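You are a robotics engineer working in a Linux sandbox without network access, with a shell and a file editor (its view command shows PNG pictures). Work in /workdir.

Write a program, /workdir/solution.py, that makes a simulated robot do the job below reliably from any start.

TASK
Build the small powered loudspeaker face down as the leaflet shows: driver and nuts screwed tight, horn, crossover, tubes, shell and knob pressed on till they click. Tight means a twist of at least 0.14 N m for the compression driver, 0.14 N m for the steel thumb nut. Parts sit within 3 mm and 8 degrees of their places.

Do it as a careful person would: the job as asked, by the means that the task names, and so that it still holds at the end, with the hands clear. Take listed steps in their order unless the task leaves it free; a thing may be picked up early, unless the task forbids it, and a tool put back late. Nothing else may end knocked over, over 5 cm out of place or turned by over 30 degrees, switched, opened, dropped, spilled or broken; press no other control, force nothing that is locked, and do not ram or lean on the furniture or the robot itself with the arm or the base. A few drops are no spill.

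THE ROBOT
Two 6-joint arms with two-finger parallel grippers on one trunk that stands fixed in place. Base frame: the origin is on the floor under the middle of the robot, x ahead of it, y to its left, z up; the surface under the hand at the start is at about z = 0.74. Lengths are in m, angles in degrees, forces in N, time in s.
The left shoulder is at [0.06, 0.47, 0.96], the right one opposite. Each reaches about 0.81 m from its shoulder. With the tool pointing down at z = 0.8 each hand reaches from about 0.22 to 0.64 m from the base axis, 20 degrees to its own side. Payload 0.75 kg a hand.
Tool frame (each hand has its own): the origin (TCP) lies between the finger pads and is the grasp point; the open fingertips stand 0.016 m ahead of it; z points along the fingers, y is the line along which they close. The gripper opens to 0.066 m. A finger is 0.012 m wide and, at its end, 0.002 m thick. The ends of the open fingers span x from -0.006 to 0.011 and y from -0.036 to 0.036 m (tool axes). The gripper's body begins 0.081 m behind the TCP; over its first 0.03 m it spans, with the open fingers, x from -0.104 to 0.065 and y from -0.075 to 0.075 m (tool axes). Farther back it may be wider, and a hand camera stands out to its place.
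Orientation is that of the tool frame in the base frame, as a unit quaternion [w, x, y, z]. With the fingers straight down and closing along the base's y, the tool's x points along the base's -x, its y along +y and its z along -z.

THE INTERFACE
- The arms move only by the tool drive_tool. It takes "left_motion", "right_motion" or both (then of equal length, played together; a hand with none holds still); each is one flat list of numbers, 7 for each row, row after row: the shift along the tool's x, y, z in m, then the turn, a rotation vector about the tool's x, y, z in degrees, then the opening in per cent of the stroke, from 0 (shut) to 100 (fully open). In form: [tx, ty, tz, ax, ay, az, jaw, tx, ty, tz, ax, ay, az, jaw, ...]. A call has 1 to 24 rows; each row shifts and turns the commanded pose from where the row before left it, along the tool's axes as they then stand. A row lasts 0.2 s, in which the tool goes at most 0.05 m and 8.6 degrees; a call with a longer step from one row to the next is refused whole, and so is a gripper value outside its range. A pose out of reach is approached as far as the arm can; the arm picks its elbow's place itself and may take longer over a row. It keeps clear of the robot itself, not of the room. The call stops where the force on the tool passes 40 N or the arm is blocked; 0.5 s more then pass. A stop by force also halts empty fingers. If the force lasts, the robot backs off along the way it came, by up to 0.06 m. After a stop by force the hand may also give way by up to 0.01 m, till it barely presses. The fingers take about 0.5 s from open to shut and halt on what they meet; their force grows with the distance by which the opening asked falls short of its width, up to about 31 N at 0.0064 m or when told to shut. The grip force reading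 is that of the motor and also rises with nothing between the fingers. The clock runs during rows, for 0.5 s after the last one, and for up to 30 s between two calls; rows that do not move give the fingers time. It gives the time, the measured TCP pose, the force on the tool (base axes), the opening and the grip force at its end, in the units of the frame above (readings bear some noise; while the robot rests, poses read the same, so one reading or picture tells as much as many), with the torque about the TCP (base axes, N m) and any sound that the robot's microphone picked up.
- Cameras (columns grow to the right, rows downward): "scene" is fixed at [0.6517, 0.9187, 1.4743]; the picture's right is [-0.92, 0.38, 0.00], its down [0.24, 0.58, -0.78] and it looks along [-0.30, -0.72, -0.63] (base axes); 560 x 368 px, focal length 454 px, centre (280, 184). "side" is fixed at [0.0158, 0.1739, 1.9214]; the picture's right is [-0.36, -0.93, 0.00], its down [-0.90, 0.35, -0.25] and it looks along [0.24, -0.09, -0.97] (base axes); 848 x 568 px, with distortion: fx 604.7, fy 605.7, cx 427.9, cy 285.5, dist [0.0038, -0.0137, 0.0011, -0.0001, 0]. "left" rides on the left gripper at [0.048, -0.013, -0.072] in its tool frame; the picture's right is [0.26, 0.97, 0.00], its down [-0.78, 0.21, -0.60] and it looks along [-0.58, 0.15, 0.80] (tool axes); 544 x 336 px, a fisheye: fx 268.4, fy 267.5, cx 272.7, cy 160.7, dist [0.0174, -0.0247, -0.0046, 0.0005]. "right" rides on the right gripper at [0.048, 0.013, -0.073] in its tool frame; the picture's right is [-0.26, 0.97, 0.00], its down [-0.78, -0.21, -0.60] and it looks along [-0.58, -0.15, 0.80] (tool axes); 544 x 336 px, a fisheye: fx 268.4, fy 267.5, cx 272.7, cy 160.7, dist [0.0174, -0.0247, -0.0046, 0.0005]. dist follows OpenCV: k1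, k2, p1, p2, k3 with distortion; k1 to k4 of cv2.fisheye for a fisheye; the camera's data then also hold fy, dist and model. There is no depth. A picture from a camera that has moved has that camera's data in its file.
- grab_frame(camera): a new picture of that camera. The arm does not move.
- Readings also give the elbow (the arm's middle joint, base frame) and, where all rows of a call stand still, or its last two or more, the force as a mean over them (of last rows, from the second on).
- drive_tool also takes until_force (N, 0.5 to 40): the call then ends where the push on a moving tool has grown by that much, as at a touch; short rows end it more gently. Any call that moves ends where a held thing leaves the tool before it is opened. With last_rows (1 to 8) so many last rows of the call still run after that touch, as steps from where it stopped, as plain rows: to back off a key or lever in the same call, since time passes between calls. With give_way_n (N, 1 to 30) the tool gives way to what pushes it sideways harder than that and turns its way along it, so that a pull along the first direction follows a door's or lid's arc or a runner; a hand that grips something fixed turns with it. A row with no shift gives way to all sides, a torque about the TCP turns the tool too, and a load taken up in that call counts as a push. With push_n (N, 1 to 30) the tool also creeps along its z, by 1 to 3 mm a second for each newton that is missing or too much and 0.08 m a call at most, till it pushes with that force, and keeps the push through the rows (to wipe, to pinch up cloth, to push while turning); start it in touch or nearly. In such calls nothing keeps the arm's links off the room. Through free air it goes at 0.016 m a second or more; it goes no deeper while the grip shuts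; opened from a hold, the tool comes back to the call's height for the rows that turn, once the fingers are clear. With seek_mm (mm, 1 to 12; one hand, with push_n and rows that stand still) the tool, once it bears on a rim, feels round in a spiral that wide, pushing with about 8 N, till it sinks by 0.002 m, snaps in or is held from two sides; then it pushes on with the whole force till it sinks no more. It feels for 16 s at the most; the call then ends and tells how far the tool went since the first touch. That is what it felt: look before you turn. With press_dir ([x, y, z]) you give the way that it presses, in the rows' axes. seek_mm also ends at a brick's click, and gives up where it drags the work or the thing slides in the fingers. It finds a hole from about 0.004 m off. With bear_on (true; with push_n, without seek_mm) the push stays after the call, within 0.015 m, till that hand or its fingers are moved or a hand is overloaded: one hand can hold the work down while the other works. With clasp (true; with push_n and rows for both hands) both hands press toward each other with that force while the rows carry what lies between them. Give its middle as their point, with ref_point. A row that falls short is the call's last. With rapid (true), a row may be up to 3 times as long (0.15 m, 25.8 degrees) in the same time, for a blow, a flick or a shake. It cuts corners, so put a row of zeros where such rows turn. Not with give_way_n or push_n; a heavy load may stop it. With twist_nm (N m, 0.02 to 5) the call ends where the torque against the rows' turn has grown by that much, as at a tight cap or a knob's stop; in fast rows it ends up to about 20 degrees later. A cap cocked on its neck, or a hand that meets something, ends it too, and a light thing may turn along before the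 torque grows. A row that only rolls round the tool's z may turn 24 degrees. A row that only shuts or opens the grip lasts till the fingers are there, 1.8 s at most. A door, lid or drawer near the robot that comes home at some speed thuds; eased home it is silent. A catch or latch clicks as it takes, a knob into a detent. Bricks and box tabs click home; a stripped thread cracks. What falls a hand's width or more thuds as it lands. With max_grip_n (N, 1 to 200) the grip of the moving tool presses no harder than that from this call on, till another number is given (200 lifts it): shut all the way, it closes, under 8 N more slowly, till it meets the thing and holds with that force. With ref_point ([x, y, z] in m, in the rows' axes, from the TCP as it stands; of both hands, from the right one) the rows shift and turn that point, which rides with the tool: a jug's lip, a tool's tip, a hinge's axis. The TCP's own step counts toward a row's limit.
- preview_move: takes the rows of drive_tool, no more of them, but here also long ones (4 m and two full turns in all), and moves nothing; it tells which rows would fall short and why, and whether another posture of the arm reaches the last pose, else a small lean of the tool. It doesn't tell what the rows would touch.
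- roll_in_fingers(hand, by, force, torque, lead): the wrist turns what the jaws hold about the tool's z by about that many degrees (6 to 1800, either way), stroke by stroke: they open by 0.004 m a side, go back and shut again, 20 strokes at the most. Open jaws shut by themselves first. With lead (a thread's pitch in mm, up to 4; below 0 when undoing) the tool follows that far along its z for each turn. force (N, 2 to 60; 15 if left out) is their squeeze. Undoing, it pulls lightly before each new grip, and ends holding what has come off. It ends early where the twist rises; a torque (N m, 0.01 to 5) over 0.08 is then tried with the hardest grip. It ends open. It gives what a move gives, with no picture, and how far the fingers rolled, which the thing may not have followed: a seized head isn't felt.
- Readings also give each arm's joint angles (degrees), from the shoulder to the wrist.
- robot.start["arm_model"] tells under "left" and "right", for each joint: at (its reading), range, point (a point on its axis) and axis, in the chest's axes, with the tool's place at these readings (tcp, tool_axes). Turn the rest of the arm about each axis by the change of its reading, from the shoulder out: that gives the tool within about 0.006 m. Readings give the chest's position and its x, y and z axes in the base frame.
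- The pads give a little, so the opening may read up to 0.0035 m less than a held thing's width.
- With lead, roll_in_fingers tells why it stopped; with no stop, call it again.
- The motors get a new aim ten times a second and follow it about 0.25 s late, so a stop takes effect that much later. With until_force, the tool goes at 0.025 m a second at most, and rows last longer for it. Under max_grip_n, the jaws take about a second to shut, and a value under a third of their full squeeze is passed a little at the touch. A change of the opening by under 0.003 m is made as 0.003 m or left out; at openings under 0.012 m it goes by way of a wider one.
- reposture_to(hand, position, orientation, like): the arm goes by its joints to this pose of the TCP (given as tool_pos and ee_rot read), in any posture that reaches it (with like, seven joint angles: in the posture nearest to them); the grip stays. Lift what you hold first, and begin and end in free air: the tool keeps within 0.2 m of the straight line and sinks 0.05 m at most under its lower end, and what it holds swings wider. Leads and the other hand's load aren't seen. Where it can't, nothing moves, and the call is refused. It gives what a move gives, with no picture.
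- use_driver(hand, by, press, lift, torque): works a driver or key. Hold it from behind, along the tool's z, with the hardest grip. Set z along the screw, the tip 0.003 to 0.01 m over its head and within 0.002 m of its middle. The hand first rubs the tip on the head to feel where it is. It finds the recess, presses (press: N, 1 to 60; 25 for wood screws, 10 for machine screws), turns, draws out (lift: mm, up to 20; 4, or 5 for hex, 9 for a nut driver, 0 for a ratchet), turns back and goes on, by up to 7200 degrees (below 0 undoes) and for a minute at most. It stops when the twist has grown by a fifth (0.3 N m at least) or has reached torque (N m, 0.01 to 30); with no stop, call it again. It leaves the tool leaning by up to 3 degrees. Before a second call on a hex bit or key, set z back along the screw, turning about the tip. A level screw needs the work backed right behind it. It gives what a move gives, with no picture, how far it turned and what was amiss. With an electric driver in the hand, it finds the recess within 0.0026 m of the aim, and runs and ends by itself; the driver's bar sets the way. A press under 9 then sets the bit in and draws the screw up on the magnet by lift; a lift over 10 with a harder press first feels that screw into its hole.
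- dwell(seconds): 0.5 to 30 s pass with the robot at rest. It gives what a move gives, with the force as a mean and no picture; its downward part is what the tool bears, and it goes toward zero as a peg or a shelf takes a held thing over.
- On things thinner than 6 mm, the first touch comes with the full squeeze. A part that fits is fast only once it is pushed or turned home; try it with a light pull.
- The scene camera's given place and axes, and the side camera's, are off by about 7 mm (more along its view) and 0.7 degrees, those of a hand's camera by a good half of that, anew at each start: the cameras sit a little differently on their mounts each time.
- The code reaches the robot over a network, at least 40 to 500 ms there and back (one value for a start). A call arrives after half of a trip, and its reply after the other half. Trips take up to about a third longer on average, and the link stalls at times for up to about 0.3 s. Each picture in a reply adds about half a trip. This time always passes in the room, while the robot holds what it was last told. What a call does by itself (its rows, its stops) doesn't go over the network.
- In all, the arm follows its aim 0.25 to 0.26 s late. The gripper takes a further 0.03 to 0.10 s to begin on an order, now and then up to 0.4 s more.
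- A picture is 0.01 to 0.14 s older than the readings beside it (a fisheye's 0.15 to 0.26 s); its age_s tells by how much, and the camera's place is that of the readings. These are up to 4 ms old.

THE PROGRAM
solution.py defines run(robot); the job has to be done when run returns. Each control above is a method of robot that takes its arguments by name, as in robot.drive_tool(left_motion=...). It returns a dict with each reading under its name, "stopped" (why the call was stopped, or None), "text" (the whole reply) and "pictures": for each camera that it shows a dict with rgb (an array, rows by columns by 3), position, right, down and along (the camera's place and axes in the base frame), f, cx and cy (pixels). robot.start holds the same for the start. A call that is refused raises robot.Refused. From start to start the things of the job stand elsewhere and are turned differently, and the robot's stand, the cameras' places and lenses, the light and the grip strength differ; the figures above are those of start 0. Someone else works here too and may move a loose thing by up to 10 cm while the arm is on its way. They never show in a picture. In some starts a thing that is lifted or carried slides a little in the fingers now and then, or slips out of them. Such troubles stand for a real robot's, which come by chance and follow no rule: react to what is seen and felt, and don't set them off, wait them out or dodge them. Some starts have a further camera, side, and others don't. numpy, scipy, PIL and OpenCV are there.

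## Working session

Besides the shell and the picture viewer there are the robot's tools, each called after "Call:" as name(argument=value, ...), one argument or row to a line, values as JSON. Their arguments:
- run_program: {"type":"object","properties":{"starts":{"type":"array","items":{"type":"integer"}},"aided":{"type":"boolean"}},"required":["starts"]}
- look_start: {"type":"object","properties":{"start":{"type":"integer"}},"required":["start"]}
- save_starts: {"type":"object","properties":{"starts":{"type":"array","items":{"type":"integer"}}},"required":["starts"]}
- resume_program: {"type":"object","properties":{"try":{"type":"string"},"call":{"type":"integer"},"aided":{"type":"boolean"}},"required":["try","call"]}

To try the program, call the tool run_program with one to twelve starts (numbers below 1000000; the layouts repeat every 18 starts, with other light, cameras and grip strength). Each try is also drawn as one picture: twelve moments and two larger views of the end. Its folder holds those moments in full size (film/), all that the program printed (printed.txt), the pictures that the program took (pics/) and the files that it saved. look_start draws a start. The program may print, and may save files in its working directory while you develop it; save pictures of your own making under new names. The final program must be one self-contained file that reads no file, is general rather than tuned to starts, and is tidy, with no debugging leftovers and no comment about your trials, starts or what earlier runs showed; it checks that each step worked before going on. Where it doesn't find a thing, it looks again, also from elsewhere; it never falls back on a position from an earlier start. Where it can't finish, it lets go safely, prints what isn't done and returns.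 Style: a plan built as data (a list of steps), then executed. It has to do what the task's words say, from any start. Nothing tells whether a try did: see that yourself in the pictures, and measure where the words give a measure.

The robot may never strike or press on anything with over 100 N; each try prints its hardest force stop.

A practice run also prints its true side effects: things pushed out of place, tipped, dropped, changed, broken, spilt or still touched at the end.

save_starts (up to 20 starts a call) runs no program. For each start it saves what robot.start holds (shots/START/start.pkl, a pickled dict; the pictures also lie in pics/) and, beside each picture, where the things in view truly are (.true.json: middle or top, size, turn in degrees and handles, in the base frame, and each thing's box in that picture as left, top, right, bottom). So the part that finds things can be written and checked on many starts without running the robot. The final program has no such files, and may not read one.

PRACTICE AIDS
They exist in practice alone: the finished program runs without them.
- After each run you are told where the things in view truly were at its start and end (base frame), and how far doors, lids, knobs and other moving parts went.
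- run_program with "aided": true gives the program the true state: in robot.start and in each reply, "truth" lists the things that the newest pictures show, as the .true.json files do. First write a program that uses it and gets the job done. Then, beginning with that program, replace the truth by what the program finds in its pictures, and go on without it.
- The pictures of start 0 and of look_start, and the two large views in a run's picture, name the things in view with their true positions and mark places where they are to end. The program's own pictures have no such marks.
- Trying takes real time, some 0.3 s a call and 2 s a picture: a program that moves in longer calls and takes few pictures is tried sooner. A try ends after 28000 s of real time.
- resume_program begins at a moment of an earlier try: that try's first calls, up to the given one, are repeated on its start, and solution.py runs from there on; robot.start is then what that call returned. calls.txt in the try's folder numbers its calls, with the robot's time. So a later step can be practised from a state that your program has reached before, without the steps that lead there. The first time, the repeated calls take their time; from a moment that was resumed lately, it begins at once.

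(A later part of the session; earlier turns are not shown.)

```bash
cd /workdir; ls; wc -l src/*.py; df -h /workdir | tail -1; cat /tmp/sv_a.txt | tail -50; ps aux | grep python | head
```

```text
dev
old
pics
runs
shots
solution.py
src
start0
view
    84 src/a_geometry.py
   151 src/b_shapes.py
    83 src/c_parts.py
   251 src/d_vision.py
   101 src/e_kinematics.py
    83 src/f_belief.py
   226 src/g_arm.py
   123 src/h_eyes.py
    84 src/i_room.py
   179 src/ia_survey.py
   474 src/j_planner.py
    55 src/k_plan.py
   282 src/l_mover.py
   435 src/m_worker.py
  2611 total
/dev/vda        252G   27G   55G  33% /
023_start54:101 27s tints [-0.15 -0.03] [-0.14 -0.1 ] top 0.86 bad [] missing [] l:[1.07 1.01 1.15] b0.2 n1 r:[1.21 1.17 1.15] b0.4 n3
023_start54:1 28s tints [-0.18 -0.12] [-0.23 -0.1 ] top 0.86 bad [] missing [] l:[0.84 0.86 0.84] b0.5 n1 r:[1.02 1.08 1.06] b0.0 n2
023_start55:2 27s tints [-0.12 -0.15] [-0.23 -0.15] top 0.85 bad [] missing [] l:[0.7  0.68 0.68] b0.9 n3 r:[0.91 0.96 0.93] b0.5 n1
023_start55:102 27s tints [-0.24 -0.22] [-0.26 -0.24] top 0.85 bad [] missing [] l:[0.88 0.95 0.89] b0.3 n3 r:[1.37 1.46 1.25] b0.9 n4
023_start56:3 21s tints [-0.34 -0.18] [-0.29 -0.14] top 2.02 bad [] missing ['woofer', 'nut', 'nut', 'crossover', 'horn', 'driver', 'tube', 'tube', 'shell', 'amplifier', 'nut', 'nut', 'knob', 'baffle'] l:[1.02 0.81 0.94] b0.2 n1 r:[1.49 1.63 1.58] b0.1 n1
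023_start56:103 27s tints [-0.1  -0.09] [-0.18 -0.18] top 0.81 bad ['she9/1', 'amp9/1', 'cro8/1'] missing [] l:[0.88 0.78 0.86] b0.5 n5 r:[1.1  1.1  1.02] b0.8 n4
023_start57:4 29s tints [-0.23 -0.02] [-0.26 -0.15] top 0.82 bad [] missing [] l:[1.07 1.09 1.2 ] b0.8 n0 r:[1.01 1.04 0.96] b0.1 n5
023_start57:104 29s tints [-0.2  -0.16] [-0.1  -0.08] top 0.82 bad [] missing [] l:[1.03 1.03 0.97] b0.0 n0 r:[1.04 0.92 0.92] b0.5 n1
023_start58:5 29s tints [-0.12 -0.15] [-0.2  -0.06] top 0.79 bad [] missing [] l:[1.02 1.   1.05] b0.6 n0 r:[1.24 1.23 1.33] b0.1 n4
023_start58:105 30s tints [-0.22 -0.16] [-0.24 -0.1 ] top 0.78 bad ['amp8/0', 'cro8/0', 'tub8/0'] missing [] l:[0.99 1.06 1.1 ] b0.1 n3 r:[1.09 1.13 1.18] b0.5 n7
023_start59:6 27s tints [-0.26 -0.3 ] [-0.26 -0.12] top 0.61 bad [] missing [] l:[1.03 1.07 0.86] b0.5 n4 r:[1.12 1.17 1.1 ] b0.1 n3
023_start59:106 26s tints [-0.2  -0.08] [-0.15 -0.06] top 0.67 bad [] missing [] l:[1.02 0.99 1.  ] b0.5 n5 r:[0.9  0.84 0.84] b0.8 n1
023_start60:7 25s tints [-0.16 -0.18] [-0.24 -0.2 ] top 0.79 bad [] missing [] l:[0.88 0.89 0.86] b0.2 n3 r:[0.91 0.97 0.89] b0.2 n1
023_start60:107 26s tints [-0.09 -0.1 ] [-0.29 -0.22] top 0.79 bad [] missing [] l:[1.33 1.19 1.3 ] b0.8 n2 r:[0.89 0.99 0.89] b0.9 n4
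023_start61:8 26s tints [-0.15 -0.23] [-0.2  -0.18] top 0.74 bad [] missing [] l:[0.87 0.89 0.89] b1.2 n1 r:[1.17 1.29 1.29] b0.4 n0
023_start61:108 26s tints [-0.02 -0.16] [-0.16 -0.18] top 0.71 bad [] missing [] l:[0.97 0.84 0.93] b0.3 n3 r:[1.32 1.44 1.51] b0.2 n3
023_start62:9 27s tints [-0.3 -0.2] [-0.2  -0.14] top 0.84 bad [] missing [] l:[1.06 1.12 1.02] b0.6 n1 r:[0.9  0.89 0.86] b1.0 n4
023_start62:109 26s tints [-0.26 -0.16] [-0.22 -0.1 ] top 0.85 bad [] missing [] l:[0.86 0.87 0.83] b0.4 n1 r:[1.03 1.04 1.03] b0.1 n3
023_start67:10 27s tints [-0.2  -0.16] [-0.2  -0.14] top 0.84 bad [] missing [] l:[0.98 1.   1.  ] b0.1 n0 r:[0.97 0.98 0.96] b0.4 n2
023_start67:110 27s tints [-0.16 -0.12] [-0.23 -0.09] top 0.84 bad [] missing [] l:[1.01 1.   1.06] b0.7 n0 r:[0.84 0.87 0.9 ] b0.3 n0
024_start100:11 26s tints [-0.26 -0.12] [-0.18 -0.04] top 0.86 bad [] missing [] l:[0.93 0.99 0.98] b0.1 n2 r:[0.78 0.76 0.79] b0.8 n0
024_start100:111 27s tints [-0.16 -0.06] [-0.23 -0.16] top 0.86 bad [] missing [] l:[0.89 0.87 0.91] b0.1 n7 r:[0.89 0.91 0.84] b0.4 n3
024_start101:12 24s tints [-0.32 -0.15] [-0.26 -0.02] top 0.85 bad [] missing [] l:[1.11 1.17 1.16] b0.8 n4 r:[1.13 1.09 1.16] b0.0 n1
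024_start101:112 24s tints [-0.36 -0.2 ] [-0.38 -0.09] top 0.85 bad [] missing [] l:[0.97 1.08 1.  ] b0.5 n7 r:[1.32 1.4  1.36] b0.2 n3
agent    14347  0.0  0.0   4320  2632 ?        S    13:40   0:00 grep python
```

```bash
cd /workdir; cat src/m_worker.py
```

```text
# ---------------------------------------------------------------- moving parts

SWEPT = Shape().box("wood", 0, 0, 300, 220, 0, 5)
AFTER_SLIDING = spread_of((6, 6, 0.2), (0.1, 0.1, 4))


def ghosts_of(steps, baffle):
    return [(SHAPES[step.kind], baffle @ step.nominal()) for step in steps]


class Porter(Scout):
    """Takes things, carries them over the table and slides them."""

    def __init__(self, robot):
        super().__init__(robot)
        self.focus, self.doubted = np.array([0.4, 0, TABLE]), set()

    def check(self, arm, thing):
        """Looks, and gives up if the thing is not where it should be; twice in a row it is not doubted."""
        shown = self.eyes.look(arm).shows(thing.root())
        if 0 <= shown < POOR_MATCH and thing not in self.doubted:
            self.doubted.add(thing)
            raise Trouble(f"the {thing.kind} is not where it was")

    def reach_for(self, arm, thing, grip_of, opening):
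        """Brings the open fingers round a thing, looking on the way."""
        self.focus = thing.pose()[:3, 3]
        arm.aim_jaws(opening)
        self.travel(arm, backed(grip_of(), 0.07))
        self.check(arm, thing)
        self.go(arm, backed(grip_of(), 0.03), stride=0.02)
        self.check(arm, thing)
        self.go(arm, backed(grip_of(), 0.012), grip_of(), stride=0.012)
        arm.settle(grip_of(), 1.3 * MM)
        self.doubted.discard(thing)

    def take(self, leg):
        arm, thing, handling = leg.arm, leg.thing, leg.handling
        thing.anchor = thing.anchor @ leg.twin
        self.reach_for(arm, thing, lambda: thing.pose() @ leg.grip, handling.opening())
        arm.grip(0)
        if abs(arm.opening - handling.width * MM) > 6 * MM:
            raise Trouble(f"the fingers did not close on the {thing.kind}")
        pad = np.array([2.5, 0, handling.depth]) * MM
        anchor = inverse(leg.grip)
        anchor[:3, 3] += (apply(inverse(arm.pose()) @ thing.pose() @ leg.grip, pad) - pad) * (1, 0, 1)
        thing.put(arm, anchor, spread_of((1, 0.5, 1), (1.2, 1.5, 1.2)), pad)
        arm.hold(thing, handling.mass)

    @staticmethod
    def hover(arm, goal, height):
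        return lifted(goal, height) @ inverse(arm.held.local())

    @staticmethod
    def let_go(arm, parent, anchor, spread):
        arm.held.put(parent, anchor, spread)
        arm.hold(None)
        arm.grip(arm.opening + 13 * MM)

    def withdraw(self, arm):
        self.go(arm, arm.kinematics.within(backed(arm.pose(), 0.045)), stride=0.015)
        return self.eyes.look(arm)

    def lay(self, arm, goal):
        self.travel(arm, self.hover(arm, goal, arm.held.handling.lift))
        self.eyes.look(arm)
        self.go(arm, self.hover(arm, goal, 4 * MM), stride=0.012)
        arm.press(2)
        self.let_go(arm, None, pose((*arm.held.pose()[:2, 3], goal[2, 3]), goal[:3, :3]), ON_TABLE)
        self.withdraw(arm)

    def carry(self, leg):
        self.take(leg)
        self.rise(leg.arm, leg.handling.lift)
        self.eyes.look(leg.arm)
        if not leg.last:
            self.lay(leg.arm, leg.goal)

    def drag(self, leg):
        self.take(leg)
        self.go(leg.arm, leg.goal @ leg.grip, stride=0.008)
        self.let_go(leg.arm, None, pose((*leg.thing.pose()[:2, 3], leg.goal[2, 3]), leg.goal[:3, :3]), AFTER_SLIDING)
        self.focus = leg.goal[:3, 3]
        if self.withdraw(leg.arm).shows(leg.thing) < GOOD_MATCH:
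            self.take_stock(self.focus)

    def put_aside(self, thing, step, baffle, ghosts):
        leg = self.planner.route(thing, baffle @ step.nominal(), step.rise * MM, ghosts)
        if leg:
            self.carry(leg)
        return bool(leg)

    def clear_way(self, steps, cramped):
        """Chooses where the baffle is to go and puts aside what is in its way; gives the shift to that place."""
        baffle, stuck = self.part("baffle"), [cramped]
        while True:
            goal, in_way = self.planner.station(baffle, steps, stuck, cramped)
            shift = np.r_[(goal - baffle.pose())[:2, 3], wrap(yaw_of(goal) - yaw_of(baffle.pose()))]
            swept = [(SWEPT, place) for place in slid(baffle.pose(), np.outer(ON_THE_WAY, shift))]
            uses = {thing: step for step, (thing, _) in self.planner.share_out(steps, goal).items()}
            for thing in sorted(in_way, key=lambda t: -t.shape.size):
                step = uses.get(thing)
                earlier = steps[:steps.index(step)] if step else []
                if not step or not self.put_aside(thing, step, goal, swept + ghosts_of(earlier, goal)):
                    stuck.append(thing)
                    break
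            else:
                return shift

    def restation(self, steps, cramped=None):
        """Slides the baffle, in stages if need be, to where the arms can do all that is left."""
        for _ in range(3):
            shift = self.clear_way(steps, cramped)
            if norm(shift[:2]) < 0.005 and abs(shift[2]) < 5:
                return
            for share in (1, 0.7, 0.4):
                leg = self.planner.tow(self.baffle, slid(self.baffle.pose(), share * shift[None])[0])
                if leg:
                    break
            else:
                raise Trouble("the baffle is out of reach")
            self.drag(leg)
            if share == 1:
                return

    def make_ready(self, steps):
        """Moves those later parts that could not be brought any more once this step is done."""
        baffle = self.baffle.pose()
        ghosts, later = ghosts_of(steps[:1], baffle), [step for step in steps[1:] if HANDLING[step.kind].mass < 0.1]
        for step, (thing, cost) in self.planner.share_out(later, baffle, ghosts).items():
            if cost > 10:
                self.put_aside(thing, step, baffle, ghosts)

    def unblock(self, thing, steps):
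        """Makes a way for a part that cannot be brought as things stand."""
        step, baffle = steps[0], self.baffle.pose()
        site = (baffle @ step.nominal())[None]
        if all(np.isinf(self.planner.holds(arm, thing.handling, site, step.rise * MM)).all() for arm in self.arms):
            return self.restation(steps)
        takes = self.planner.takes(thing, thing.handling, self.room.relief(thing))
        if any(cost.min() < 8 for cost, _ in takes.values()):
            return self.restation(steps, thing)
        leg = self.planner.slide(thing)
        if leg:
            return self.drag(leg)
        others = [(norm((other.pose() - thing.pose())[:2, 3]) - other.shape.size / 2, later, other)
                  for later, (other, _) in self.planner.share_out(steps, baffle).items() if other is not thing]
        around = [(SWEPT, flat_pose(*thing.pose()[:2, 3], TABLE))]
        for distance, later, other in sorted(others, key=lambda entry: entry[0]):
            if distance < 0.08 and self.put_aside(other, later, baffle, around):
                return None
        if gap_to(self.baffle, baffle[None], apply(thing.pose(), outline_of(thing)))[0] > 0.06:
            raise Trouble(f"there is no way to bring the {thing.kind}")
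        return self.restation(steps, thing)


# ---------------------------------------------------------------- joining parts

SEATED = spread_of(0.4, 0.4)
PUSHES = (8, 5, 4, 4, 4, 3, 3)
TRIES, PROOFS = 8, 3


@dataclass
class Progress:
    """How far a part has been screwed: degrees turned, short strokes yet to make, and how many of them met a stop."""
    turned: float = 0.0
    careful: int = 0
    proofs: int = 0


def misfit(thing, goal):
    """How far the underside of a part is from a goal, sideways and upward."""
    points = np.zeros((1, 3)) if thing.handling.turns == ROUND else outline_of(thing) * 0.7
    away = apply(thing.pose(), points) - apply(goal, points)
    return np.linalg.norm(away[:, :2], axis=1).max(), away[:, 2].mean()


class Fitter(Porter):
    """Carries out the steps of the plan."""

    def __init__(self, robot):
        super().__init__(robot)
        self.placed, self.sites, self.progress, self.done, self.clicks_before = {}, {}, {}, [], 0

    def clicks(self):
        return sum(arm.clicks for arm in self.arms)

    def align(self, arm, base, site, rise):
        """Brings the held part just over its site."""
        if norm((arm.held.pose() - base.pose() @ site)[:2, 3]) > 0.015:
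            self.travel(arm, self.hover(arm, base.pose() @ site, rise + arm.held.handling.lift))
            self.check(arm, base)
        for attempt in range(4):
            self.go(arm, self.hover(arm, base.pose() @ site, rise + 0.012), stride=0.012)
            self.check(arm, arm.held)
            self.go(arm, self.hover(arm, base.pose() @ site, rise + 0.002), stride=0.005)
            self.eyes.look(arm)
            log('  aligned?', rel(base.pose() @ site, arm.held.pose()))
            if misfit(arm.held, base.pose() @ site)[0] < (1.1 + 0.3 * attempt) * MM:
                break

    def push(self, arm):
        """Bears down harder and harder till there is a click or the fingers slide."""
        clicks, height = self.clicks(), None
        for force in PUSHES:
            reply = arm.bear_down(force)
            height = height or arm.pose()[2, 3]
            log('  pushed', arm.pushing, round(1e3 * (arm.pose()[2, 3] - height), 1))
            if self.clicks() > clicks or reply["stopped"] or arm.pose()[2, 3] < height - 4.5 * MM:
                break
        arm.ease()

    def seat(self, arm, step, site):
        """Lowers the held part on to its site and lets go of it there."""
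        base, thing, stays = self.part(step.base), arm.held, step.thread.length * MM if step.thread else 0
        for _ in range(4):
            self.align(arm, base, site, step.rise * MM)
            self.go(arm, self.hover(arm, base.pose() @ site, max((step.rise - 8) * MM, stays)), stride=0.003)
            arm.bear_down(2)
            self.baffle.may_slide(1.5, 0.7)
            thing.loosen(0.7, 3)
            self.eyes.look(arm)
            arm.ease()
            log('  entered?', rel(base.pose() @ site, thing.pose()))
            sideways, height = misfit(thing, base.pose() @ site)
            if height < (step.rise - 3) * MM and sideways < 7 * MM:
                break
            self.rise(arm, 0.012, 0.004)
            self.baffle.may_slide(1.5, 0.7)
            self.eyes.look(arm)
        else:
            raise Trouble(f"the {step.kind} does not go in")
        self.go(arm, self.hover(arm, base.pose() @ site, stays), stride=0.003)
        if step.click and step.click.in_grip:
            self.push(arm)
        else:
            arm.bear_down(3)
            arm.ease()
        self.baffle.may_slide(1.5, 0.7)
        self.placed[step], self.sites[step], self.progress[step] = thing, site, Progress()
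        self.let_go(arm, base, lifted(site, stays), spread_of((1, 1, 2), (1.5, 1.5, 1)))
        self.withdraw(arm)

    def bring(self, steps):
        step = steps[0]
        if step.kind == "shell":
            self.make_ready(steps)
        alike = [later for later in steps if later.kind == step.kind]
        share = self.planner.share_out(alike, self.part("baffle").pose())
        if step not in share:
            raise Trouble(f"a {step.kind} is missing")
        thing = share[step][0]
        for _ in range(6):
            base = self.part(step.base).pose()
            if thing not in self.things:
                raise Trouble(f"the {step.kind} is not to be seen")
            leg = self.planner.route(thing, base @ step.local(), step.rise * MM)
            if not leg:
                self.unblock(thing, steps)
                continue
            self.carry(leg)
            if leg.last:
                self.focus = leg.goal[:3, 3]
                return self.seat(leg.arm, step, inverse(base) @ leg.goal)
        raise Trouble(f"the {step.kind} does not get to its site")

    def inspect(self, step, lowest, highest):
        """Makes sure that a part is on its site, within these heights; if it is not, it counts as loose again."""
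        thing = self.placed[step]
        self.focus = thing.pose()[:3, 3]
        pictures = [arm.picture for arm in self.arms if arm.picture.fresh]
        for _ in range(3):
            shown = max((picture.shows(thing, alone=True) for picture in pictures), default=-1)
            sideways, height = misfit(thing, thing.parent.pose() @ self.sites[step])
            log('  inspect', round(shown, 2), rel(thing.parent.pose() @ self.sites[step], thing.pose()))
            if shown > 0.4 and sideways < 3 * MM and lowest * MM < height < highest * MM:
                return
            thing.loosen(2, 2)
            pictures += self.view(self.focus, 0.18, unlike=pictures)
        self.take_back(step)
        raise Trouble(f"the {step.kind} is not on its site")

    def take_back(self, step):
        thing = self.placed.pop(step)
        thing.put(None, thing.pose(), spread_of(2, 3))

    def press_on(self, step):
        """Presses a part that stands on its site with the fingertips till it clicks."""
        thing, clicks = self.placed[step], self.clicks()
        for point in step.click.points:
            point = apply(thing.pose(), np.array(point) * MM)
            tool, cost, arm = min(((*self.planner.poke(arm, point, step.click.rim * MM), arm) for arm in self.arms),
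                                  key=lambda option: option[1])
            if np.isfinite(cost) and self.clicks() == clicks:
                tool = inverse(thing.pose()) @ tool
                arm.aim_jaws(0)
                self.travel(arm, lifted(thing.pose() @ tool, 0.03))
                self.eyes.look(arm)
                self.go(arm, lifted(thing.pose() @ tool, 8 * MM), stride=0.01)
                self.go(arm, thing.pose() @ tool, stride=0.004)
                self.push(arm)
                self.baffle.may_slide(1.5, 0.7)
                self.rise(arm, 0.04)
                arm.grip(STROKE)
                self.eyes.look(arm)

    def regrip(self, arm, thing, grip_of, force):
        """Shuts the fingers on an upright round part again; if it has got away, they come from above."""
        self.baffle.may_slide(1, 0.5)
        self.eyes.look(arm)
        if norm((arm.pose() - grip_of())[:2, 3]) > 4.5 * MM:
            self.rise(arm, 0.03, 0.008)
            self.reach_for(arm, thing, grip_of, arm.opening)
        arm.settle(grip_of(), 1.1 * MM)
        arm.grip(0, force)
        if abs(arm.opening - thing.handling.width * MM) > 5 * MM:
            raise Trouble(f"the fingers did not close on the {thing.kind}")

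    def screw(self, step):
        """Turns a part down in quick strokes with a light grip, then tight in short ones with the full grip."""
        thing, thread, progress = self.placed[step], step.thread, self.progress[step]
        arm, yaw, span = self.planner.stroke(thing)
        if span < 50:
            self.restation(PLAN[PLAN.index(step):])
            raise Trouble(f"the hand has no room to turn the {thing.kind}")
        opening = thing.handling.opening(TURNING_SPARE)
        self.reach_for(arm, thing, lambda: upright_grip(thing, yaw), opening)
        while True:
            if progress.turned > 360 * thread.turns + 900:
                self.progress[step] = Progress()
                raise Trouble(f"the {thing.kind} does not get tight")
            if progress.careful:
                self.regrip(arm, thing, lambda: upright_grip(thing, yaw) @ pose((-2.5 * MM, 0, 0)), 200)
                reply, rolled = arm.roll(24, 2, twist_nm=1.5 * thread.twist)
                tight = "torque" in (reply["stopped"] or "") or reply[arm.hand + "_moment"][2] > 1.35 * thread.twist
                progress.proofs += tight
                progress.careful = 4 if tight else progress.careful - 1
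            else:
                self.regrip(arm, thing, lambda: upright_grip(thing, yaw), 17)
                reply, rolled = arm.roll(span, 16, twist_nm=0.09)
                seated = reply["stopped"] or progress.turned + rolled > 360 * thread.turns + 250
                progress.careful, progress.proofs = 4 * bool(seated), 0
            progress.turned += rolled
            sunk = min(rolled / 360 / thread.turns * thread.length * MM, thing.local()[2, 3] - step.site[2] * MM)
            thing.anchor = lifted(thing.anchor, -sunk)
            thing.loosen((0, 0, 0.5), 0)
            log('  rolled', round(rolled), progress, rel(self.sites[step], thing.local()))
            arm.grip(opening)
            if progress.proofs == PROOFS:
                return self.withdraw(arm)
            if arm.roll(-rolled, 23, rest=2, twist_nm=0.16)[0]["stopped"]:
                raise Trouble("the open fingers caught on something")

    def fit(self, steps):
        """Does the first of the steps, or what is left of it."""
        step = steps[0]
        if step not in self.placed:
            self.clicks_before = self.clicks()
            self.bring(steps)
        thing = self.placed[step]
        if step.thread and self.progress[step].proofs < PROOFS:
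            if self.progress[step].turned < 360:
                self.inspect(step, -2, step.thread.length + 3)
            self.screw(step)
        if step.click and self.clicks() == self.clicks_before:
            self.inspect(step, -2, 4)
            self.press_on(step)
            if self.clicks() == self.clicks_before:
                self.take_back(step)
                if thing.handling.length:
                    thing.anchor = thing.anchor @ thing.handling.ends[1]
                    thing.handling = replace(thing.handling, keyed=True)
                raise Trouble(f"the {step.kind} does not click")
        if not step.click and not step.thread:
            self.inspect(step, -2, 2)
        thing.put(thing.parent, self.sites[step], SEATED)
        self.done.append(step)

    def release(self):
        """Gets both hands empty and up in the air."""
        for arm in self.arms:
            arm.ease()
            if arm.has_lost():
                thing = arm.held
                self.focus = np.r_[thing.pose()[:2, 3], TABLE]
                thing.put(None, thing.pose(), ON_TABLE)
                arm.hold(None)
                self.strike_off(thing)
            elif arm.held and not arm.load:
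                self.let_go(arm, None, arm.held.pose(), AFTER_SLIDING)
            elif arm.held:
                self.rise(arm, 0.03)
                self.eyes.look(arm)
                self.lay(arm, self.planner.set_down(arm))
                self.focus = np.r_[arm.pose()[:2, 3], TABLE]
            if arm.pose()[2, 3] < 0.92:
                if arm.jaw == 0:
                    arm.grip(arm.opening + 13 * MM)
                self.go(arm, arm.kinematics.within(backed(arm.pose(), 0.03)), stride=0.015)
                self.rise(arm, max(0.92 - arm.pose()[2, 3], 0.01), 0.03)

    def persist(self, action, steps):
        """Tries an action till it works, taking stock after each failure."""
        for attempt in range(TRIES):
            try:
                if attempt:
                    self.release()
                    self.take_stock(self.focus)
                    self.baffle.may_slide(5, 2)
                    self.sight_baffle((0.32, 0.27))
                return action(steps)
            except (Trouble, self.eyes.robot.Refused, np.linalg.LinAlgError) as trouble:
                print(f"{steps[0].name}: {trouble}")
                log('TROUBLE', steps[0].name, trouble)
        raise Trouble(f"the {steps[0].name} could not be fitted")


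def run(robot):
    fitter = Fitter(robot)
    try:
        fitter.take_over()
        fitter.persist(fitter.restation, PLAN)
        for index in range(len(PLAN)):
            fitter.persist(fitter.fit, PLAN[index:])
    except Exception as trouble:
        print(f"Giving up: {trouble}")
    try:
        fitter.release()
        for arm in fitter.arms:
            fitter.park(arm)
    except Exception as trouble:
        print(f"The hands could not be cleared: {trouble}")
    left = [step.name for step in PLAN if step not in fitter.done]
    print("Not done: " + ", ".join(left) if left else "The loudspeaker is built.")
```

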